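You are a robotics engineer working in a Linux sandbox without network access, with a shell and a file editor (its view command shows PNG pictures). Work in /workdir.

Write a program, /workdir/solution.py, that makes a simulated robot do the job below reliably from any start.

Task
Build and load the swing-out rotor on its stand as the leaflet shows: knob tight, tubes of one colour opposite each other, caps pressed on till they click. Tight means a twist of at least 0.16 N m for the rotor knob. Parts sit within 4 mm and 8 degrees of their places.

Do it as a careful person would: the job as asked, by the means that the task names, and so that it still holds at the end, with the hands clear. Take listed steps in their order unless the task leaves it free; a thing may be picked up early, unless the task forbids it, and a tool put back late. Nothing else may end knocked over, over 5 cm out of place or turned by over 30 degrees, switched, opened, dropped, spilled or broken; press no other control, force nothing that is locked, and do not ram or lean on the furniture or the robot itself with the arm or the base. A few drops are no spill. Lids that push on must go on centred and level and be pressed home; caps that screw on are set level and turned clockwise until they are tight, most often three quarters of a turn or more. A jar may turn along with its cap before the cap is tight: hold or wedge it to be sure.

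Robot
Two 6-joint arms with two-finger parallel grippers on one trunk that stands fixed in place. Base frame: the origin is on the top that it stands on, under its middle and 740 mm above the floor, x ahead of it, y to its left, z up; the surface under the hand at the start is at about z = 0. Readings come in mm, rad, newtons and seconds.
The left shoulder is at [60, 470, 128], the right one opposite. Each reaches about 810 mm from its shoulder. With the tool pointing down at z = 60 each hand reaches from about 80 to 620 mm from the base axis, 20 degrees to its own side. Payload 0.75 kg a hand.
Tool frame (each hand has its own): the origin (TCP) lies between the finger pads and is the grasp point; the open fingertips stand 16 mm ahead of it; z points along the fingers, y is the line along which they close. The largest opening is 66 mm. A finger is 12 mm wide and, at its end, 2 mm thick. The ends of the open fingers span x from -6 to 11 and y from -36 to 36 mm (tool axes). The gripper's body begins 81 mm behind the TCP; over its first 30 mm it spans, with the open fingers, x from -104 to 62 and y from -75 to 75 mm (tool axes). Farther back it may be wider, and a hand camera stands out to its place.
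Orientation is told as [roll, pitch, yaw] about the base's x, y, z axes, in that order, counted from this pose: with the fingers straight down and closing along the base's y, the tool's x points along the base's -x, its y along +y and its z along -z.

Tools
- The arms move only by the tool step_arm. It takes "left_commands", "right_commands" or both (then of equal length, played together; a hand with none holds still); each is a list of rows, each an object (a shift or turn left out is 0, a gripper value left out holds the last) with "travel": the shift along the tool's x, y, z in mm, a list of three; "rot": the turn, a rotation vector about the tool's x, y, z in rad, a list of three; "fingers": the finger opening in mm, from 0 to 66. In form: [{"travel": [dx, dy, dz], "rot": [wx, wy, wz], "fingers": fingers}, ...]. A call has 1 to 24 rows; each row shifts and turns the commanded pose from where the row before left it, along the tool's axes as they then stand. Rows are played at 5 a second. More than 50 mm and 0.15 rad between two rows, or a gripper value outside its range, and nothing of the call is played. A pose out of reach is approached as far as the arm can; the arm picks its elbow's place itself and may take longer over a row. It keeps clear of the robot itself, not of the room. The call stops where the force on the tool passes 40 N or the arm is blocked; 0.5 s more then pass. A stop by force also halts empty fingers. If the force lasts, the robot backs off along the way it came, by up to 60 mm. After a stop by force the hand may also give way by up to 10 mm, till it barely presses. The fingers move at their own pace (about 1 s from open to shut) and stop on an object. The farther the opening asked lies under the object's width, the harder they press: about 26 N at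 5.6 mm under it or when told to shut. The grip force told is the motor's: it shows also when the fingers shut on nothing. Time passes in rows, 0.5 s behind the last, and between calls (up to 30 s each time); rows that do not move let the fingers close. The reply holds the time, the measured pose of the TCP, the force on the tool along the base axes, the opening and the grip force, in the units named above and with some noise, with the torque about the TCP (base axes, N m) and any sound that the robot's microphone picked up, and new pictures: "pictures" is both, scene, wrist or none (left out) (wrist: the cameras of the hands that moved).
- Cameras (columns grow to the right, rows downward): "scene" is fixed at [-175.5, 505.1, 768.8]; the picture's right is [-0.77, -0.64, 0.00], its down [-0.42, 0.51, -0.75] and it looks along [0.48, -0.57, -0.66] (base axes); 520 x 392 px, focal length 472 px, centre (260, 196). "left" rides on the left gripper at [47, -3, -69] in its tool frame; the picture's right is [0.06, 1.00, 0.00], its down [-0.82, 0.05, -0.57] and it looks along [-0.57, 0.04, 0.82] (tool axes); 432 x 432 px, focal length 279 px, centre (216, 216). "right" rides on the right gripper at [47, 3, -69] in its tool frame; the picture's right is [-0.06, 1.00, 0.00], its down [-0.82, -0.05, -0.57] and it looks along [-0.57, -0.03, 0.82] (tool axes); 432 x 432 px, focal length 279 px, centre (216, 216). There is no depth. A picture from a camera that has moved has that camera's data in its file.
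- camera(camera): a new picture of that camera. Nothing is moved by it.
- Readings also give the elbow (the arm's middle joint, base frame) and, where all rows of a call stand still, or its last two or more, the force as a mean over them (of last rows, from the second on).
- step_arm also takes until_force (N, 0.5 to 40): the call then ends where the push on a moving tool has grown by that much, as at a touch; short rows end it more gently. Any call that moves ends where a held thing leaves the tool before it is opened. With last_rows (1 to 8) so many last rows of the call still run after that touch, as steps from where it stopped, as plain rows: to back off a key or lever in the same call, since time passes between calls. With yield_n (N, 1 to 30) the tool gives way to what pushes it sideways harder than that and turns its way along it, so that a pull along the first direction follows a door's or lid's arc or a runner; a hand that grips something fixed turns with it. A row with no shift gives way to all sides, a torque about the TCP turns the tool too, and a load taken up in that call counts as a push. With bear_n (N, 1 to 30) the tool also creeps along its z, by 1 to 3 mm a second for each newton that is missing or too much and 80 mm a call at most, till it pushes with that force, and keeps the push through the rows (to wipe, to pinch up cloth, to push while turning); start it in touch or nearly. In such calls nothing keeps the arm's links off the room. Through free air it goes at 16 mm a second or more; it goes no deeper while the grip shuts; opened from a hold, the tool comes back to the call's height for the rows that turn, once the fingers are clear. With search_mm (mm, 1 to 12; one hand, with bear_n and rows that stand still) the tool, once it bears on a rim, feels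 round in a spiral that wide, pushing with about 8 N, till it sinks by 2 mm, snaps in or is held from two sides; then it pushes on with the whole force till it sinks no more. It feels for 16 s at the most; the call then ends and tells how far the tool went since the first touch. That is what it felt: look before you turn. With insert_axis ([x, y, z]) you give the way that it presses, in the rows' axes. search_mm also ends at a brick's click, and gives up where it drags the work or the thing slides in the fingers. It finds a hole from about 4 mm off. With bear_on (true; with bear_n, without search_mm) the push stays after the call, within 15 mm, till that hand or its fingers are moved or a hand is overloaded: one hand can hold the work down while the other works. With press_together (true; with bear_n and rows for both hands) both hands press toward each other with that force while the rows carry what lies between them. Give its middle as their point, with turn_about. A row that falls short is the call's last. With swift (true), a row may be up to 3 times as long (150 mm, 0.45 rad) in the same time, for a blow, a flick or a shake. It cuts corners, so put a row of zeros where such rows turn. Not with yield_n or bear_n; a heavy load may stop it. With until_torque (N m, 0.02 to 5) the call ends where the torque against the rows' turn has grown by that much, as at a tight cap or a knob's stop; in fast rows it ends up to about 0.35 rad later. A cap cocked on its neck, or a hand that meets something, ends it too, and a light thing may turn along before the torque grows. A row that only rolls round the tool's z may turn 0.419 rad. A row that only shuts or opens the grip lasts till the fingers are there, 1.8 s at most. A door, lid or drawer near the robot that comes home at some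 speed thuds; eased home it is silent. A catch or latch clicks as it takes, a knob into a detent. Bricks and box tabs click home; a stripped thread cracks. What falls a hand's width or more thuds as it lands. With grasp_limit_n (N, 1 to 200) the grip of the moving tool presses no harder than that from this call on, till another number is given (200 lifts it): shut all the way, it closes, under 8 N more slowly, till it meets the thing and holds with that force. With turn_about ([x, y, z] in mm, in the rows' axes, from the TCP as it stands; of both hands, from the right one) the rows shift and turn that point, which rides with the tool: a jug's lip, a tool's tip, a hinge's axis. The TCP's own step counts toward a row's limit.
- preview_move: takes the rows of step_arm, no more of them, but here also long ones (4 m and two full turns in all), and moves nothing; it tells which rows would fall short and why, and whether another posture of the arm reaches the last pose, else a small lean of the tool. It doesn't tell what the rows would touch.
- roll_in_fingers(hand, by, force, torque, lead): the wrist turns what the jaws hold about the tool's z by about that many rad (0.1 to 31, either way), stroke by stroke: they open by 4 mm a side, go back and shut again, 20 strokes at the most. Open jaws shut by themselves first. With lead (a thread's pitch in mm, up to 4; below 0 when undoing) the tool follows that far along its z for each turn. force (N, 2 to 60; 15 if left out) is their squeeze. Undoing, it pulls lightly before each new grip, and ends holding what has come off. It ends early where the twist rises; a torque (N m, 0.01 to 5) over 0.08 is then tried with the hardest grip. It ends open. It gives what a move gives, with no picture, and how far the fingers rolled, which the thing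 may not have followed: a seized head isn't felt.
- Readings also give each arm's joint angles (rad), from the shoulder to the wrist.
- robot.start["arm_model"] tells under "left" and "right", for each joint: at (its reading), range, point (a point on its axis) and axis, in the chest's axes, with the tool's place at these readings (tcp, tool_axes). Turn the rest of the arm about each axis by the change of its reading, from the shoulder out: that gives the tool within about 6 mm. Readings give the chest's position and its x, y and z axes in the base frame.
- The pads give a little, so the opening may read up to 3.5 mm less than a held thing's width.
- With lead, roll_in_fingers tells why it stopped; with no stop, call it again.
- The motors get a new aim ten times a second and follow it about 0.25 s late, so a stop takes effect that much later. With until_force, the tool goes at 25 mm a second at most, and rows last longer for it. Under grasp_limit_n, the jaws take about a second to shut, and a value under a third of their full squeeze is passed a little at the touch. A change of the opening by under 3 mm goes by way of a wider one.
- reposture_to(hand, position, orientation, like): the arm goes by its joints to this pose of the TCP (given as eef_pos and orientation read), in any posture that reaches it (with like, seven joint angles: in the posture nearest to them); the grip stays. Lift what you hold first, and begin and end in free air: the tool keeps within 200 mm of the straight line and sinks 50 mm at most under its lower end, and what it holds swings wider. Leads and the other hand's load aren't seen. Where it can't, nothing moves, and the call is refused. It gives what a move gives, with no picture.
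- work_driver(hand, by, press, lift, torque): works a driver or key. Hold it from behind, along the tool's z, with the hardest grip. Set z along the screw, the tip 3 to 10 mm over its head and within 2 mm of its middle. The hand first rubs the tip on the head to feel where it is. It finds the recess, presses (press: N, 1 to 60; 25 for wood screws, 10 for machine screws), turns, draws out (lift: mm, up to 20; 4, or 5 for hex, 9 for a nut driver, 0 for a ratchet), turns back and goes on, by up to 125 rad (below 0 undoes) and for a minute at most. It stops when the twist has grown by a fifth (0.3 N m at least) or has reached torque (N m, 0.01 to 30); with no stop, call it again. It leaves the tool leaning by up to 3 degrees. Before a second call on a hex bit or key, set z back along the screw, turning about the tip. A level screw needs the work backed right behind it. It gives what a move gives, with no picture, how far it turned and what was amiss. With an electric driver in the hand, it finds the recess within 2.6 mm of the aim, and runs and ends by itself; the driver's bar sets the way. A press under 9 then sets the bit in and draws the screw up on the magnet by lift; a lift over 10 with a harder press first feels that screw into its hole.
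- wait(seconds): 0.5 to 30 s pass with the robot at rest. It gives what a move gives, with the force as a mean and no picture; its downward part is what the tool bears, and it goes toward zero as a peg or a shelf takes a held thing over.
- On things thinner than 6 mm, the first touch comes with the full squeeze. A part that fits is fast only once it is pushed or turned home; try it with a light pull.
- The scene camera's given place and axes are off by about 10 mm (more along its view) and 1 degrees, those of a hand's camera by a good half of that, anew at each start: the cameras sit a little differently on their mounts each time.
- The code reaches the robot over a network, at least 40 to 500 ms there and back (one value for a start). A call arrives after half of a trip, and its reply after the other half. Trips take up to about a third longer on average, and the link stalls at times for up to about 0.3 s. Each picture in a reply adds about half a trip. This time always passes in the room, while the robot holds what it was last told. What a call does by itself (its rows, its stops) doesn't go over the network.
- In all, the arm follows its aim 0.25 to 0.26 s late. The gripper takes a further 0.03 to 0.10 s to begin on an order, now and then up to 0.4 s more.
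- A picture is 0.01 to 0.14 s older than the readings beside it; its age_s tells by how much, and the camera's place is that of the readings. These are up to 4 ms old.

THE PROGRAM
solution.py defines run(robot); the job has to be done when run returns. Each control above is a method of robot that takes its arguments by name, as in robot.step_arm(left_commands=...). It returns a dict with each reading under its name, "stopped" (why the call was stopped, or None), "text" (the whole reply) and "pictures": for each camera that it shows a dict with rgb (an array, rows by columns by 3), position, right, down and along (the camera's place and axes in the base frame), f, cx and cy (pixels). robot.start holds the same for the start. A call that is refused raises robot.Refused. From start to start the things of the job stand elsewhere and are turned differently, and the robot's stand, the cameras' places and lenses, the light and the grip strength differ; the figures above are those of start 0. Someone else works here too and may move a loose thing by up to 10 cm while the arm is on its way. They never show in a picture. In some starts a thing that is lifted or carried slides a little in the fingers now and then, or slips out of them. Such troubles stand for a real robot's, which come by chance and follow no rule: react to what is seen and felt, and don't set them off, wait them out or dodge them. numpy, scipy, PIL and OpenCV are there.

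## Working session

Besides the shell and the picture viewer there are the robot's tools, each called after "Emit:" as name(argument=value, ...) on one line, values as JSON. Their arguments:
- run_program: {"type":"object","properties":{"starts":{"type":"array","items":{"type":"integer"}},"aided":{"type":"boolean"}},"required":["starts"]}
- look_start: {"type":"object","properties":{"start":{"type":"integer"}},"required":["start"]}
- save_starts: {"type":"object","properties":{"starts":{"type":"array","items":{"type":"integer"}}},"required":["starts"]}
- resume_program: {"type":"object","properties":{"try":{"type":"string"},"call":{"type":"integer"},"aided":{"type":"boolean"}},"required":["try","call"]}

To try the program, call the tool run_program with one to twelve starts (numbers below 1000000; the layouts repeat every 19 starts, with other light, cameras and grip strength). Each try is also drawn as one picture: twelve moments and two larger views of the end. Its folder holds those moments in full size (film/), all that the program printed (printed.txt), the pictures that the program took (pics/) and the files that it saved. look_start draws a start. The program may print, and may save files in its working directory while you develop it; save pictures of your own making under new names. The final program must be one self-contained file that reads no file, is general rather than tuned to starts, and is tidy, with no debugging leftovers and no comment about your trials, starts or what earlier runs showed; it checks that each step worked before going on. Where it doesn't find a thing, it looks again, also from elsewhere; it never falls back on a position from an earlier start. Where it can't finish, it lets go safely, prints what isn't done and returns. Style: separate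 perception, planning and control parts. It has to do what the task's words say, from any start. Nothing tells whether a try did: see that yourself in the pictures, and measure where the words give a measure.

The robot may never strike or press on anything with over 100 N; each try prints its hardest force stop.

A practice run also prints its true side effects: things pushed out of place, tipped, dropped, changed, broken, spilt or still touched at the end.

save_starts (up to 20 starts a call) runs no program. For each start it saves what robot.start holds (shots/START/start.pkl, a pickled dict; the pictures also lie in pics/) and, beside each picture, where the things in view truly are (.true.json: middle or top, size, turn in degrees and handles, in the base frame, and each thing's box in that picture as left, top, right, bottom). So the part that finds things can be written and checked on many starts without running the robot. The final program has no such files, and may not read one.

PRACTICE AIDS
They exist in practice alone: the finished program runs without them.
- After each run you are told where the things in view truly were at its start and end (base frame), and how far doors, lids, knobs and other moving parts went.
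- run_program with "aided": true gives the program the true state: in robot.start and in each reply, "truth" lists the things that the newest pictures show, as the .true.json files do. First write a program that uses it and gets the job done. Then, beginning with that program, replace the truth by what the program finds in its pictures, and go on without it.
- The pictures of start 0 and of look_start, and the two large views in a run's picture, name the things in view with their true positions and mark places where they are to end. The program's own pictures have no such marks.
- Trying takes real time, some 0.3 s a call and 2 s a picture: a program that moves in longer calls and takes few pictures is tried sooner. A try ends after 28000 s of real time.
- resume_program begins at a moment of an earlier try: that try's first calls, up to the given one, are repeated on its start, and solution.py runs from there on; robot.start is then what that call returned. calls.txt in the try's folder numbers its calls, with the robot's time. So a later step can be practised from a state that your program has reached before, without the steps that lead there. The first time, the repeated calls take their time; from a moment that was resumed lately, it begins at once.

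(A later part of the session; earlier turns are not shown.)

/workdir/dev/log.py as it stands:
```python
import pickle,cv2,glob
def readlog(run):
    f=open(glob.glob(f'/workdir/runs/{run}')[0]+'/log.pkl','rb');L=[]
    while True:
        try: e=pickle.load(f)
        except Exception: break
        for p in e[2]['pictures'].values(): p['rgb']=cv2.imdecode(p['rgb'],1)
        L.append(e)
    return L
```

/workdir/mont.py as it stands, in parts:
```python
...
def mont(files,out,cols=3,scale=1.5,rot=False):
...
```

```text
[111 80s] lat [0.34 0.88 0.97 0.28 0.13 0.62 0.47 0.31 0.19 0.15 1.18 0.69] z [-0.28 -0.29 -0.29 -0.1  -0.15 -1.31 -0.33  0.83 -0.3   1.57  0.18  2.53]
[124 84s] lat [0.7  0.27 0.43 0.79 1.07 0.42 1.19 1.1  1.13 0.43 1.25 1.04] z [ 0.42 -0.36 -0.84  2.81 -0.29  0.62 -0.26 -0.97 -1.67 -0.44  0.82  2.49]
real 84 cpu 4
................................................................................................................................................................................................................................................................................................................................................................................................................................................................................................................................................................................................................................................................................................................................................................................................................................................................................................................................................................................................................................................................................................................................................................................................................................................................................................................................................................................................................................................................................................................................................................................................................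....................................................................................................................................................................................................................................................................................................................................................................................................................................................................................................................................................................

start 13: the program ran to its end; ended at 181 s after 124 calls; force stops 0; side effects: none; picture: runs/008_start13/film.png
truly, at the start (base frame, mm): rotor middle [424.0, 33.0, 19.0], turned -92.0 degrees; brass collar middle [386.0, -263.0, 6.0], turned -43.0 degrees; rotor bucket middle [472.0, -231.0, 45.0], turned 93.0 degrees; tube adapter middle [265.0, -298.0, 50.0], turned 29.0 degrees; red sample tube middle [235.0, 109.0, 65.0], turned -80.0 degrees; rotor bucket middle [118.0, -138.0, 45.0], turned 173.0 degrees; tube adapter middle [343.0, -469.0, 50.0], turned -14.0 degrees; blue sample tube middle [250.0, 26.0, 65.0], turned -80.0 degrees; rotor bucket middle [224.0, -481.0, 45.0], turned -124.0 degrees; tube adapter middle [564.0, -547.0, 50.0], turned 114.0 degrees; red sample tube middle [243.0, 68.0, 65.0], turned -80.0 degrees; rotor bucket middle [324.0, -355.0, 45.0], turned -92.0 degrees; tube adapter middle [460.0, -318.0, 50.0], turned 62.0 degrees; blue sample tube middle [257.0, -15.0, 65.0], turned -80.0 degrees; rotor knob middle [288.0, -197.0, 14.0], turned -139.0 degrees; bucket cap middle [345.0, -576.0, 28.0], turned 42.0 degrees
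truly, at the end (base frame, mm): rotor middle [424.0, 33.0, 19.0], turned -92.0 degrees; brass collar middle [386.0, -263.0, 6.0], turned -43.0 degrees; rotor bucket middle [472.0, -231.0, 45.0], turned 93.0 degrees; tube adapter middle [265.0, -298.0, 50.0], turned 29.0 degrees; red sample tube middle [235.0, 109.0, 65.0], turned -80.0 degrees; rotor bucket middle [118.0, -138.0, 45.0], turned 173.0 degrees; tube adapter middle [343.0, -469.0, 50.0], turned -14.0 degrees; blue sample tube middle [250.0, 26.0, 65.0], turned -80.0 degrees; rotor bucket middle [224.0, -481.0, 45.0], turned -124.0 degrees; tube adapter middle [564.0, -547.0, 50.0], turned 114.0 degrees; red sample tube middle [243.0, 68.0, 65.0], turned -80.0 degrees; rotor bucket middle [324.0, -355.0, 45.0], turned -92.0 degrees; tube adapter middle [460.0, -318.0, 50.0], turned 62.0 degrees; blue sample tube middle [257.0, -15.0, 65.0], turned -80.0 degrees; rotor knob middle [288.0, -197.0, 14.0], turned -139.0 degrees; bucket cap middle [345.0, -576.0, 28.0], turned 42.0 degrees
.24] z [-0.67 -0.69  0.63  0.63  2.12 -0.66  0.28  0.22  0.8   1.01  1.74  0.25]
[111 80s] lat [0.58 1.65 1.19 0.92 0.54 1.4  0.51 0.12 0.18 0.23 0.82 0.17] z [-0.35 -0.34 -0.17  0.33  0.29 -0.44  0.02 -0.03 -1.05 -0.05  0.95  2.83]
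[124 86s] lat [0.93 0.66 0.93 0.91 0.93 0.85 1.17 1.13 0.49 0.46 0.19 0.18] z [-0.16  0.55 -0.43 -0.22 -0.06  0.95  0.54  1.05  1.14 -0.86  1.33 -1.53]
real 86 cpu 4
....................................................................................................................................................................................................................................................................................................................................................................................................................................................................................................................................................................................................................................................................................................................................................................................................................................................................................................................................................................................................................................................................................................................................................................................................................................................................................................................................................................................................................................................................................................................................................................................................................................................................................................................................................................................................................................................................................................................................................................................................................................................................................................................................................................................

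start 14: the program ran to its end; ended at 174 s after 124 calls; force stops 0; side effects: none; picture: runs/008_start14/film.png
truly, at the start (base frame, mm): rotor middle [353.0, 148.0, 19.0], turned -85.0 degrees; brass collar middle [290.0, -2.0, 6.0], turned -98.0 degrees; rotor bucket middle [104.0, -96.0, 45.0], turned 143.0 degrees; tube adapter middle [264.0, -77.0, 50.0], turned 7.0 degrees; red sample tube middle [114.0, 176.0, 65.0], turned -57.0 degrees; rotor bucket middle [223.0, -435.0, 45.0], turned 14.0 degrees; tube adapter middle [356.0, -412.0, 50.0], turned -148.0 degrees; blue sample tube middle [160.0, 106.0, 65.0], turned -57.0 degrees; rotor bucket middle [53.0, -290.0, 45.0], turned -51.0 degrees; tube adapter middle [414.0, -131.0, 50.0], turned -37.0 degrees; red sample tube middle [137.0, 141.0, 65.0], turned -57.0 degrees; rotor bucket middle [419.0, -353.0, 45.0], turned -175.0 degrees; tube adapter middle [411.0, -56.0, 50.0], turned 111.0 degrees; blue sample tube middle [183.0, 70.0, 65.0], turned -57.0 degrees; rotor knob middle [273.0, -188.0, 14.0], turned 122.0 degrees; bucket cap middle [353.0, -175.0, 28.0], turned -7.0 degrees
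truly, at the end (base frame, mm): rotor middle [353.0, 148.0, 19.0], turned -85.0 degrees; brass collar middle [290.0, -2.0, 6.0], turned -98.0 degrees; rotor bucket middle [104.0, -96.0, 45.0], turned 143.0 degrees; tube adapter middle [264.0, -77.0, 50.0], turned 7.0 degrees; red sample tube middle [114.0, 176.0, 65.0], turned -57.0 degrees; rotor bucket middle [223.0, -435.0, 45.0], turned 14.0 degrees; tube adapter middle [356.0, -412.0, 50.0], turned -148.0 degrees; blue sample tube middle [160.0, 106.0, 65.0], turned -57.0 degrees; rotor bucket middle [53.0, -290.0, 45.0], turned -51.0 degrees; tube adapter middle [414.0, -131.0, 50.0], turned -37.0 degrees; red sample tube middle [137.0, 141.0, 65.0], turned -57.0 degrees; rotor bucket middle [419.0, -353.0, 45.0], turned -175.0 degrees; tube adapter middle [411.0, -56.0, 50.0], turned 111.0 degrees; blue sample tube middle [183.0, 70.0, 65.0], turned -57.0 degrees; rotor knob middle [273.0, -188.0, 14.0], turned 122.0 degrees; bucket cap middle [353.0, -175.0, 28.0], turned -7.0 degrees
.79] z [ 0.53 -1.16 -0.99  0.31  1.06 -1.57 -0.14  1.13  0.45 -0.71  0.55  1.13]
[111 84s] lat [0.28 1.1  0.27 1.37 0.55 0.34 0.4  0.75 1.18 0.54 1.17 0.28] z [-0.35  3.03  0.41 -1.97 -0.53  0.4   0.69  0.61  0.12 -0.28 -1.85  1.12]
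[124 90s] lat [0.56 0.84 0.77 1.09 0.81 0.15 0.31 0.27 0.95 1.25 1.14 0.34] z [ 1.13 -0.52 -0.56 -0.38 -0.66 -0.72  1.76 -0.32 -0.45  0.53 -0.35 -0.83]
real 90 cpu 4
....................................................................................................................................................................................................................................................................................................................................................................................................................................................................................................................................................................................................................................................................................................................................................................................................................................................................................................................................................................................................................................................................................................................................................................................................................................................................................................................................................................................................................................................................................................................................................................................................................................................................................................................................................................................................................................................................................................................................................................................................................................................................................................................................................................................

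start 15: the program ran to its end; ended at 188 s after 124 calls; force stops 0; side effects: none; picture: runs/008_start15/film.png
truly, at the start (base frame, mm): rotor middle [395.0, 153.0, 19.0], turned 3.0 degrees; brass collar middle [165.0, -53.0, 6.0], turned 89.0 degrees; rotor bucket middle [158.0, -159.0, 45.0], turned -147.0 degrees; tube adapter middle [210.0, -268.0, 50.0], turned -31.0 degrees; red sample tube middle [248.0, 174.0, 65.0], turned -87.0 degrees; rotor bucket middle [374.0, -12.0, 45.0], turned -68.0 degrees; tube adapter middle [204.0, -511.0, 50.0], turned -64.0 degrees; blue sample tube middle [252.0, 90.0, 65.0], turned -87.0 degrees; rotor bucket middle [324.0, -117.0, 45.0], turned -157.0 degrees; tube adapter middle [471.0, -307.0, 50.0], turned -119.0 degrees; red sample tube middle [250.0, 132.0, 65.0], turned -87.0 degrees; rotor bucket middle [300.0, -194.0, 45.0], turned -72.0 degrees; tube adapter middle [342.0, -428.0, 50.0], turned -77.0 degrees; blue sample tube middle [254.0, 48.0, 65.0], turned -87.0 degrees; rotor knob middle [287.0, -280.0, 14.0], turned 112.0 degrees; bucket cap middle [253.0, -422.0, 28.0], turned -32.0 degrees
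truly, at the end (base frame, mm): rotor middle [395.0, 153.0, 19.0], turned 3.0 degrees; brass collar middle [165.0, -53.0, 6.0], turned 89.0 degrees; rotor bucket middle [158.0, -159.0, 45.0], turned -147.0 degrees; tube adapter middle [210.0, -268.0, 50.0], turned -31.0 degrees; red sample tube middle [248.0, 174.0, 65.0], turned -87.0 degrees; rotor bucket middle [374.0, -12.0, 45.0], turned -68.0 degrees; tube adapter middle [204.0, -511.0, 50.0], turned -64.0 degrees; blue sample tube middle [252.0, 90.0, 65.0], turned -87.0 degrees; rotor bucket middle [324.0, -117.0, 45.0], turned -157.0 degrees; tube adapter middle [471.0, -307.0, 50.0], turned -119.0 degrees; red sample tube middle [250.0, 132.0, 65.0], turned -87.0 degrees; rotor bucket middle [300.0, -194.0, 45.0], turned -72.0 degrees; tube adapter middle [342.0, -428.0, 50.0], turned -77.0 degrees; blue sample tube middle [254.0, 48.0, 65.0], turned -87.0 degrees; rotor knob middle [287.0, -280.0, 14.0], turned 112.0 degrees; bucket cap middle [253.0, -422.0, 28.0], turned -32.0 degrees
.31] z [-1.87  3.09 -0.6  -0.17 -0.41 -3.11 -0.1  -0.4   1.63  0.51  0.13  0.32]
[111 81s] lat [0.75 1.05 1.09 1.26 0.26 0.3  0.59 0.41 1.03 0.89 1.27 1.6 ] z [ 0.63  0.33  1.8   1.02 -1.72 -0.01 -1.58  0.85 -0.75 -0.43  1.27 -0.56]
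[124 86s] lat [0.62 0.37 0.17 1.33 1.37 0.64 0.71 0.61 0.45 0.34 1.46 1.41] z [ 0.74  0.66 -0.89  0.34  0.42 -0.78 -0.53 -0.61 -0.07  0.22 -0.16  0.62]
real 86 cpu 4
....................................................................................................................................................................................................................................................................................................................................................................................................................................................................................................................................................................................................................................................................................................................................................................................................................................................................................................................................................................................................................................................................................................................................................................................................................................................................................................................................................................................................................................................................................................................................................................................................................................................................................................................................................................................................................................................................................................................................................................................................................................................................................................................................................................................

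start 16: the program ran to its end; ended at 222 s after 124 calls; force stops 0; side effects: none; picture: runs/008_start16/film.png
truly, at the start (base frame, mm): rotor middle [471.0, 183.0, 19.0], turned 100.0 degrees; brass collar middle [282.0, -229.0, 6.0], turned 127.0 degrees; rotor bucket middle [86.0, -142.0, 45.0], turned 84.0 degrees; tube adapter middle [319.0, -159.0, 50.0], turned 79.0 degrees; red sample tube middle [245.0, 215.0, 65.0], turned -58.0 degrees; rotor bucket middle [217.0, -245.0, 45.0], turned 177.0 degrees; tube adapter middle [254.0, -556.0, 50.0], turned -98.0 degrees; blue sample tube middle [290.0, 144.0, 65.0], turned -58.0 degrees; rotor bucket middle [479.0, 27.0, 45.0], turned 158.0 degrees; tube adapter middle [469.0, -98.0, 50.0], turned -156.0 degrees; red sample tube middle [267.0, 179.0, 65.0], turned -58.0 degrees; rotor bucket middle [265.0, -328.0, 45.0], turned -141.0 degrees; tube adapter middle [543.0, -461.0, 50.0], turned 27.0 degrees; blue sample tube middle [312.0, 108.0, 65.0], turned -58.0 degrees; rotor knob middle [399.0, -42.0, 14.0], turned -34.0 degrees; bucket cap middle [452.0, -547.0, 28.0], turned -135.0 degrees
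truly, at the end (base frame, mm): rotor middle [471.0, 183.0, 19.0], turned 100.0 degrees; brass collar middle [282.0, -229.0, 6.0], turned 127.0 degrees; rotor bucket middle [86.0, -142.0, 45.0], turned 84.0 degrees; tube adapter middle [319.0, -159.0, 50.0], turned 79.0 degrees; red sample tube middle [245.0, 215.0, 65.0], turned -58.0 degrees; rotor bucket middle [217.0, -245.0, 45.0], turned 177.0 degrees; tube adapter middle [254.0, -556.0, 50.0], turned -98.0 degrees; blue sample tube middle [290.0, 144.0, 65.0], turned -58.0 degrees; rotor bucket middle [479.0, 27.0, 45.0], turned 158.0 degrees; tube adapter middle [469.0, -98.0, 50.0], turned -156.0 degrees; red sample tube middle [267.0, 179.0, 65.0], turned -58.0 degrees; rotor bucket middle [265.0, -328.0, 45.0], turned -141.0 degrees; tube adapter middle [543.0, -461.0, 50.0], turned 27.0 degrees; blue sample tube middle [312.0, 108.0, 65.0], turned -58.0 degrees; rotor knob middle [399.0, -42.0, 14.0], turned -34.0 degrees; bucket cap middle [452.0, -547.0, 28.0], turned -135.0 degrees
1] z [-0.57 -0.98 -0.44 -0.44  1.64  1.6   0.6  -0.56  1.   -0.89 -0.77 -0.15]
[111 97s] lat [0.27 0.22 0.21 0.42 0.76 1.41 1.77 0.76 1.4  1.54 0.38 1.07] z [-0.39 -0.21 -0.2   0.37 -0.35 -2.47  1.76 -0.05 -1.58 -0.07  2.24  1.01]
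[124 104s] lat [0.44 0.23 0.32 0.63 0.33 0.43 0.37 0.37 0.32 0.91 0.94 0.34] z [ 1.06  0.44 -0.97 -0.36  0.94  0.76 -1.47 -0.95  0.85  0.26 -1.14  0.76]
real 104 cpu 4
....................................................................................................................................................................................................................................................................................................................................................................................................................................................................................................................................................................................................................................................................................................................................................................................................................................................................................................................................................................................................................................................................................................................................................................................................................................................................................................................................................................................................................................................................................................................................................................................................................................................................................................................................................................................................................................................................................................................................................................................................................................................................................................................................................................................

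start 17: the program ran to its end; ended at 192 s after 124 calls; force stops 0; side effects: none; picture: runs/008_start17/film.png
truly, at the start (base frame, mm): rotor middle [495.0, 240.0, 19.0], turned 0.0 degrees; brass collar middle [233.0, -27.0, 6.0], turned 132.0 degrees; rotor bucket middle [182.0, -137.0, 45.0], turned 119.0 degrees; tube adapter middle [266.0, -404.0, 50.0], turned 32.0 degrees; rotor bucket middle [329.0, 68.0, 45.0], turned -9.0 degrees; tube adapter middle [568.0, -424.0, 50.0], turned 91.0 degrees; blue sample tube middle [247.0, 130.0, 65.0], turned -91.0 degrees; rotor bucket middle [419.0, -251.0, 45.0], turned 52.0 degrees; tube adapter middle [219.0, -209.0, 50.0], turned -36.0 degrees; rotor bucket middle [492.0, -255.0, 45.0], turned 0.0 degrees; tube adapter middle [596.0, -363.0, 50.0], turned 97.0 degrees; blue sample tube middle [246.0, 88.0, 65.0], turned -91.0 degrees; rotor knob middle [300.0, -95.0, 14.0], turned -170.0 degrees; bucket cap middle [134.0, -270.0, 28.0], turned -39.0 degrees; bucket cap middle [400.0, -442.0, 28.0], turned 167.0 degrees; bucket cap middle [444.0, -368.0, 28.0], turned -92.0 degrees
truly, at the end (base frame, mm): rotor middle [495.0, 240.0, 19.0], turned 0.0 degrees; brass collar middle [233.0, -27.0, 6.0], turned 132.0 degrees; rotor bucket middle [182.0, -137.0, 45.0], turned 119.0 degrees; tube adapter middle [266.0, -404.0, 50.0], turned 32.0 degrees; rotor bucket middle [329.0, 68.0, 45.0], turned -9.0 degrees; tube adapter middle [568.0, -424.0, 50.0], turned 91.0 degrees; blue sample tube middle [247.0, 130.0, 65.0], turned -91.0 degrees; rotor bucket middle [419.0, -251.0, 45.0], turned 52.0 degrees; tube adapter middle [219.0, -209.0, 50.0], turned -36.0 degrees; red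 sample tube middle [247.0, 172.0, 65.0], turned -91.0 degrees; rotor bucket middle [492.0, -255.0, 45.0], turned 0.0 degrees; tube adapter middle [596.0, -363.0, 50.0], turned 97.0 degrees; blue sample tube middle [246.0, 88.0, 65.0], turned -91.0 degrees; rotor knob middle [300.0, -95.0, 14.0], turned -170.0 degrees; bucket cap middle [134.0, -270.0, 28.0], turned -39.0 degrees; bucket cap middle [400.0, -442.0, 28.0], turned 167.0 degrees
.72] z [-0.06 -1.1  -0.75 -0.38  0.39  0.53  1.2   2.22 -0.67  0.65 -0.8   0.49]
[111 87s] lat [0.51 0.82 0.74 1.32 0.11 0.13 0.17 0.5  1.05 0.69 0.86 0.89] z [ 0.2   0.27  0.76  0.52 -0.06  0.29  0.75 -0.06  1.63  1.19 -0.93 -1.01]
[124 92s] lat [0.62 1.03 1.17 1.42 0.65 0.92 0.23 0.36 0.58 0.51 1.51 0.64] z [ 0.44 -0.75 -1.14  0.04 -0.16  0.07 -0.96  1.29  0.14  0.53  0.48  1.13]
real 92 cpu 4
...................................................................................................................................................................................................................................................................................................................................................................................................................................................................................................................................................................................................................................................................................................................................................................................................................................................................................................................................................................................................................................................................................................................................................................................................................................................................................................................................................................................................................................................................................................................................................................................................................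.................................................................................................................................................................................................................................................................................................................................................................................................................................................................................................................................................................

start 18: the program ran to its end; ended at 189 s after 124 calls; force stops 0; side effects: none; picture: runs/008_start18/film.png
truly, at the start (base frame, mm): rotor middle [369.0, 164.0, 19.0], turned -82.0 degrees; brass collar middle [166.0, -176.0, 6.0], turned 76.0 degrees; rotor bucket middle [374.0, -163.0, 45.0], turned 94.0 degrees; tube adapter middle [494.0, -345.0, 50.0], turned -150.0 degrees; red sample tube middle [207.0, 243.0, 65.0], turned -86.0 degrees; rotor bucket middle [103.0, -5.0, 45.0], turned 101.0 degrees; tube adapter middle [110.0, -329.0, 50.0], turned -68.0 degrees; blue sample tube middle [214.0, 160.0, 65.0], turned -86.0 degrees; rotor bucket middle [257.0, -11.0, 45.0], turned 44.0 degrees; tube adapter middle [240.0, -117.0, 50.0], turned -114.0 degrees; red sample tube middle [211.0, 201.0, 65.0], turned -86.0 degrees; rotor bucket middle [317.0, -433.0, 45.0], turned 173.0 degrees; tube adapter middle [175.0, -114.0, 50.0], turned 33.0 degrees; blue sample tube middle [217.0, 118.0, 65.0], turned -86.0 degrees; rotor knob middle [135.0, 163.0, 14.0], turned 54.0 degrees; bucket cap middle [95.0, -149.0, 28.0], turned -172.0 degrees
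truly, at the end (base frame, mm): rotor middle [369.0, 164.0, 19.0], turned -82.0 degrees; brass collar middle [166.0, -176.0, 6.0], turned 76.0 degrees; rotor bucket middle [374.0, -163.0, 45.0], turned 94.0 degrees; tube adapter middle [494.0, -345.0, 50.0], turned -150.0 degrees; red sample tube middle [207.0, 243.0, 65.0], turned -86.0 degrees; rotor bucket middle [103.0, -5.0, 45.0], turned 101.0 degrees; tube adapter middle [110.0, -329.0, 50.0], turned -68.0 degrees; blue sample tube middle [214.0, 160.0, 65.0], turned -86.0 degrees; rotor bucket middle [257.0, -11.0, 45.0], turned 44.0 degrees; tube adapter middle [240.0, -117.0, 50.0], turned -114.0 degrees; red sample tube middle [211.0, 201.0, 65.0], turned -86.0 degrees; rotor bucket middle [317.0, -433.0, 45.0], turned 173.0 degrees; tube adapter middle [175.0, -114.0, 50.0], turned 33.0 degrees; blue sample tube middle [217.0, 118.0, 65.0], turned -86.0 degrees; rotor knob middle [135.0, 163.0, 14.0], turned 54.0 degrees; bucket cap middle [95.0, -149.0, 28.0], turned -172.0 degrees
.15] z [ 1.02  0.25  0.25  0.52 -0.59 -0.38 -0.62  0.81 -0.26  0.78  1.24  0.82]
[111 84s] lat [0.58 0.28 1.59 1.35 0.42 0.16 0.29 0.7  0.82 0.52 0.47 1.15] z [-1.61  1.73  0.97 -0.01 -2.13 -0.19 -0.17 -2.71  3.36  1.07  0.26  1.52]
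[124 89s] lat [1.13 1.09 0.86 1.72 0.75 0.75 0.46 0.49 1.09 1.74 1.05 1.18] z [ 1.02 -1.48  0.57  1.75 -0.94 -0.05  1.62 -1.29 -0.17 -0.36  0.07 -0.37]
real 89 cpu 4
....................................................................................................................................................................................................................................................................................................................................................................................................................................................................................................................................................................................................................................................................................................................................................................................................................................................................................................................................................................................................................................................................................................................................................................................................................................................................................................................................................................................................................................................................................................................................................................................................................................................................................................................................................................................................................................................................................................................................................................................................................................................................................................................................................................................
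```

```bash
cd /workdir; for d in runs/008*; do echo $d; grep -v '^\.\.\.' $d/printed.txt | cut -c1-220 | head -12; done
```

```text
runs/008_start12
[72 65s] lat [0.44 0.36 0.51 0.21 0.58 0.87 0.73 0.85 0.58 0.73 0.72 0.9 ] z [ 0.3  -0.19  1.38 -1.74 -0.16  0.44 -0.19  0.33 -0.32  0.36 -1.47  1.  ]
[85 70s] lat [1.56 1.44 1.49 0.39 1.37 0.44 0.31 1.05 0.92 0.94 1.45 1.44] z [-0.99 -0.34  0.78 -0.52  0.3   0.29 -0.4  -0.42  0.69 -0.84 -1.3  -0.12]
[98 75s] lat [1.   1.18 1.26 0.43 1.08 0.31 1.09 1.52 0.73 0.77 0.41 0.52] z [ 1.    0.13 -0.42  0.93 -0.65  0.17  0.2  -2.37 -0.18  2.51 -0.08  1.09]
[111 80s] lat [0.34 0.88 0.97 0.28 0.13 0.62 0.47 0.31 0.19 0.15 1.18 0.69] z [-0.28 -0.29 -0.29 -0.1  -0.15 -1.31 -0.33  0.83 -0.3   1.57  0.18  2.53]
[124 84s] lat [0.7  0.27 0.43 0.79 1.07 0.42 1.19 1.1  1.13 0.43 1.25 1.04] z [ 0.42 -0.36 -0.84  2.81 -0.29  0.62 -0.26 -0.97 -1.67 -0.44  0.82  2.49]
real 84 cpu 4
runs/008_start13
[72 65s] lat [1.49 0.98 0.24 0.17 0.44 1.04 0.26 0.77 0.77 0.67 0.7  0.93] z [ 0.87 -0.27  0.24  0.29  0.97 -0.5  -0.38  0.15  0.95 -0.6   0.3   1.84]
[85 70s] lat [0.23 0.84 0.06 0.53 0.4  0.78 0.72 0.54 0.65 0.57 0.87 0.63] z [-1.38 -0.09 -0.4  -0.1  -1.19 -1.99  0.51 -0.38  0.22  0.3  -1.08  0.49]
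[98 75s] lat [1.58 0.73 0.36 1.31 0.76 0.43 0.71 0.34 0.79 0.34 0.3  0.24] z [-0.67 -0.69  0.63  0.63  2.12 -0.66  0.28  0.22  0.8   1.01  1.74  0.25]
[111 80s] lat [0.58 1.65 1.19 0.92 0.54 1.4  0.51 0.12 0.18 0.23 0.82 0.17] z [-0.35 -0.34 -0.17  0.33  0.29 -0.44  0.02 -0.03 -1.05 -0.05  0.95  2.83]
[124 86s] lat [0.93 0.66 0.93 0.91 0.93 0.85 1.17 1.13 0.49 0.46 0.19 0.18] z [-0.16  0.55 -0.43 -0.22 -0.06  0.95  0.54  1.05  1.14 -0.86  1.33 -1.53]
real 86 cpu 4
runs/008_start14
[72 69s] lat [0.11 0.43 1.12 0.46 0.82 0.56 0.3  1.58 1.44 0.77 0.87 0.86] z [ 1.77  0.3  -0.14 -1.07 -0.24 -0.59  1.68  0.59 -0.11 -0.88  1.38 -0.52]
[85 74s] lat [1.94 2.56 0.79 0.68 0.37 1.58 1.12 0.27 1.34 0.6  1.18 0.53] z [-0.2  -0.96  0.12 -0.01  1.2  -0.09 -0.78 -1.79  0.71  2.11  0.02 -0.02]
[98 79s] lat [1.02 0.93 0.75 0.21 1.1  0.16 0.75 0.79 0.24 0.71 0.69 0.79] z [ 0.53 -1.16 -0.99  0.31  1.06 -1.57 -0.14  1.13  0.45 -0.71  0.55  1.13]
[111 84s] lat [0.28 1.1  0.27 1.37 0.55 0.34 0.4  0.75 1.18 0.54 1.17 0.28] z [-0.35  3.03  0.41 -1.97 -0.53  0.4   0.69  0.61  0.12 -0.28 -1.85  1.12]
[124 90s] lat [0.56 0.84 0.77 1.09 0.81 0.15 0.31 0.27 0.95 1.25 1.14 0.34] z [ 1.13 -0.52 -0.56 -0.38 -0.66 -0.72  1.76 -0.32 -0.45  0.53 -0.35 -0.83]
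real 90 cpu 4
runs/008_start15
[72 65s] lat [0.91 1.07 0.48 0.67 0.37 1.06 0.74 0.84 0.57 0.42 0.62 0.5 ] z [ 0.09 -0.14  1.64 -0.34 -2.7  -0.48 -0.83  0.46  0.49  1.02  1.04 -0.06]
[85 71s] lat [0.62 1.06 0.59 1.63 0.8  0.61 0.36 0.74 0.4  0.4  0.68 1.63] z [-1.79 -1.64 -0.31 -0.31  0.69  1.3   0.79 -0.52 -0.72  0.39  1.29 -1.38]
[98 76s] lat [1.06 0.56 0.61 0.17 0.58 0.39 0.29 0.32 0.16 0.61 0.96 0.31] z [-1.87  3.09 -0.6  -0.17 -0.41 -3.11 -0.1  -0.4   1.63  0.51  0.13  0.32]
[111 81s] lat [0.75 1.05 1.09 1.26 0.26 0.3  0.59 0.41 1.03 0.89 1.27 1.6 ] z [ 0.63  0.33  1.8   1.02 -1.72 -0.01 -1.58  0.85 -0.75 -0.43  1.27 -0.56]
[124 86s] lat [0.62 0.37 0.17 1.33 1.37 0.64 0.71 0.61 0.45 0.34 1.46 1.41] z [ 0.74  0.66 -0.89  0.34  0.42 -0.78 -0.53 -0.61 -0.07  0.22 -0.16  0.62]
real 86 cpu 4
runs/008_start16
[72 77s] lat [1.1  0.87 0.95 0.51 0.75 0.5  0.33 0.42 0.22 0.45 0.17 0.23] z [ 0.13 -0.21 -1.37 -0.14  1.33 -0.94 -0.42  0.25 -0.38  0.64 -0.35 -0.67]
[85 84s] lat [1.04 0.15 0.35 1.22 0.7  0.53 1.3  0.62 0.32 0.22 1.38 0.64] z [ 0.31  0.19 -0.69 -1.43  0.2   0.06 -0.1  -0.12 -0.12  0.19  3.22 -1.7 ]
[98 90s] lat [0.68 0.28 0.78 0.79 0.98 1.08 1.07 0.95 0.33 0.49 0.28 1.11] z [-0.57 -0.98 -0.44 -0.44  1.64  1.6   0.6  -0.56  1.   -0.89 -0.77 -0.15]
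[111 97s] lat [0.27 0.22 0.21 0.42 0.76 1.41 1.77 0.76 1.4  1.54 0.38 1.07] z [-0.39 -0.21 -0.2   0.37 -0.35 -2.47  1.76 -0.05 -1.58 -0.07  2.24  1.01]
[124 104s] lat [0.44 0.23 0.32 0.63 0.33 0.43 0.37 0.37 0.32 0.91 0.94 0.34] z [ 1.06  0.44 -0.97 -0.36  0.94  0.76 -1.47 -0.95  0.85  0.26 -1.14  0.76]
real 104 cpu 4
runs/008_start17
[72 69s] lat [0.44 1.09 0.42 0.14 0.81 0.55 1.34 0.32 0.51 0.07 0.44 0.15] z [ 1.11 -0.57 -0.64  0.33  0.23 -1.7   1.19  1.45 -0.06 -0.77  0.32 -1.86]
[85 75s] lat [1.05 0.51 0.54 0.62 0.34 0.47 1.67 0.25 0.2  0.63 0.2  0.39] z [-1.4   1.69 -0.1  -0.19 -1.19 -1.42  0.09 -0.21  0.2  -0.19 -1.63  0.87]
[98 81s] lat [0.42 0.84 1.49 1.36 0.98 0.59 0.31 0.25 0.43 0.62 0.64 0.72] z [-0.06 -1.1  -0.75 -0.38  0.39  0.53  1.2   2.22 -0.67  0.65 -0.8   0.49]
[111 87s] lat [0.51 0.82 0.74 1.32 0.11 0.13 0.17 0.5  1.05 0.69 0.86 0.89] z [ 0.2   0.27  0.76  0.52 -0.06  0.29  0.75 -0.06  1.63  1.19 -0.93 -1.01]
[124 92s] lat [0.62 1.03 1.17 1.42 0.65 0.92 0.23 0.36 0.58 0.51 1.51 0.64] z [ 0.44 -0.75 -1.14  0.04 -0.16  0.07 -0.96  1.29  0.14  0.53  0.48  1.13]
real 92 cpu 4
runs/008_start18
[72 67s] lat [1.1  1.09 0.08 0.58 0.76 0.55 0.17 0.35 0.18 1.02 0.83 1.43] z [ 0.96  0.76  0.45  0.03  0.63 -0.52 -1.2  -1.27  0.27  0.02 -0.52  1.45]
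[85 73s] lat [0.79 0.7  0.19 0.25 0.25 0.59 0.25 1.39 1.37 0.9  1.31 1.01] z [ 1.58  0.   -1.02  1.29  0.95 -2.5   0.33 -2.38 -0.73  0.4   0.91 -1.33]
[98 78s] lat [1.21 0.67 1.19 0.85 0.49 0.38 0.22 0.49 0.4  1.   0.38 1.15] z [ 1.02  0.25  0.25  0.52 -0.59 -0.38 -0.62  0.81 -0.26  0.78  1.24  0.82]
[111 84s] lat [0.58 0.28 1.59 1.35 0.42 0.16 0.29 0.7  0.82 0.52 0.47 1.15] z [-1.61  1.73  0.97 -0.01 -2.13 -0.19 -0.17 -2.71  3.36  1.07  0.26  1.52]
[124 89s] lat [1.13 1.09 0.86 1.72 0.75 0.75 0.46 0.49 1.09 1.74 1.05 1.18] z [ 1.02 -1.48  0.57  1.75 -0.94 -0.05  1.62 -1.29 -0.17 -0.36  0.07 -0.37]
real 89 cpu 4
runs/008_start2
[72 66s] lat [1.55 0.92 0.89 0.77 0.55 0.63 1.12 1.17 1.03 0.68 1.38 0.52] z [ 0.01 -0.9   0.57  0.75 -0.82  0.59 -0.63  0.23  0.88 -1.75 -0.25  1.76]
[85 71s] lat [1.15 0.46 0.76 1.32 1.07 0.8  0.93 0.86 0.62 0.32 0.55 0.69] z [-0.79 -0.71  1.11 -0.29  0.31 -0.9  -1.14  1.09 -0.39 -0.2   0.12  0.3 ]
[98 77s] lat [0.89 0.5  0.79 1.1  1.1  0.3  0.75 0.32 0.88 1.19 1.41 1.25] z [ 0.44 -1.17  1.2   0.48 -0.99 -0.38  0.73  1.26  0.52 -0.59  2.88 -1.75]
[111 83s] lat [1.58 2.05 0.8  1.23 0.56 0.82 1.1  0.69 1.23 0.72 0.69 1.04] z [ 0.69  0.04 -0.81  1.61 -0.33 -0.74 -0.08  1.41 -1.33  0.51  1.79 -0.99]
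[124 87s] lat [0.82 0.32 1.12 1.32 1.14 0.49 1.3  1.37 1.23 1.24 1.5  1.27] z [-0.47  2.13  2.03 -0.86 -2.15 -1.07 -0.84  0.35 -0.23  0.79 -1.54 -1.97]
real 87 cpu 4
runs/008_start8
[72 69s] lat [2.06 0.93 0.29 0.8  0.87 0.48 0.28 0.35 0.6  0.53 0.25 0.63] z [ 1.11  0.   -0.25  0.79 -0.02  2.41 -0.77 -0.66  0.43 -0.96  0.73 -0.33]
[85 76s] lat [1.5  1.06 1.4  1.11 0.9  1.62 1.31 0.5  1.02 0.55 0.61 0.37] z [-1.    0.99  1.87 -2.92  0.22  0.33 -0.4  -0.21  0.21  1.7  -0.31 -1.4 ]
[98 81s] lat [1.08 0.72 1.14 1.02 0.87 0.4  0.52 0.73 0.13 0.33 0.45 0.39] z [-0.77 -1.25  0.74  0.73 -1.12  1.02  0.51  0.84 -0.12 -0.38  0.1  -0.58]
[111 87s] lat [0.72 1.21 0.73 0.52 0.74 1.33 0.87 0.18 1.66 0.8  0.58 0.21] z [ 2.   -0.2  -0.71 -0.25  0.19 -0.63 -0.53  0.13  1.1  -0.22  0.61 -2.06]
[124 93s] lat [0.52 0.57 0.98 0.78 1.15 0.4  1.06 1.03 0.75 0.55 0.44 0.86] z [ 0.86 -0.26 -0.42  0.83 -0.27  0.71 -0.25 -0.05  0.14  0.15 -0.37 -0.56]
real 93 cpu 4
```

```bash
cd /workdir
cat > /tmp/a.py <<'E'
import sys;sys.path[:0]=['dev','.']
from log import readlog;from mont import mont
L=readlog(sys.argv[1])
ims=[p['rgb'] for e in L[1:] for p in e[2]['pictures'].values()]
mont(ims,'v/m.jpg',7,0.62,True)
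T={}
for e in L:
    for t in e[2].get('truth') or []: T[(t['name'],tuple(t['centre']))]=1
print(len(T),sorted(set(k[0] for k in T)))
E
python /tmp/a.py 007_start4
```

```text
16 ['blue sample tube', 'brass collar', 'bucket cap', 'red sample tube', 'rotor', 'rotor bucket', 'rotor knob', 'tube adapter']
```

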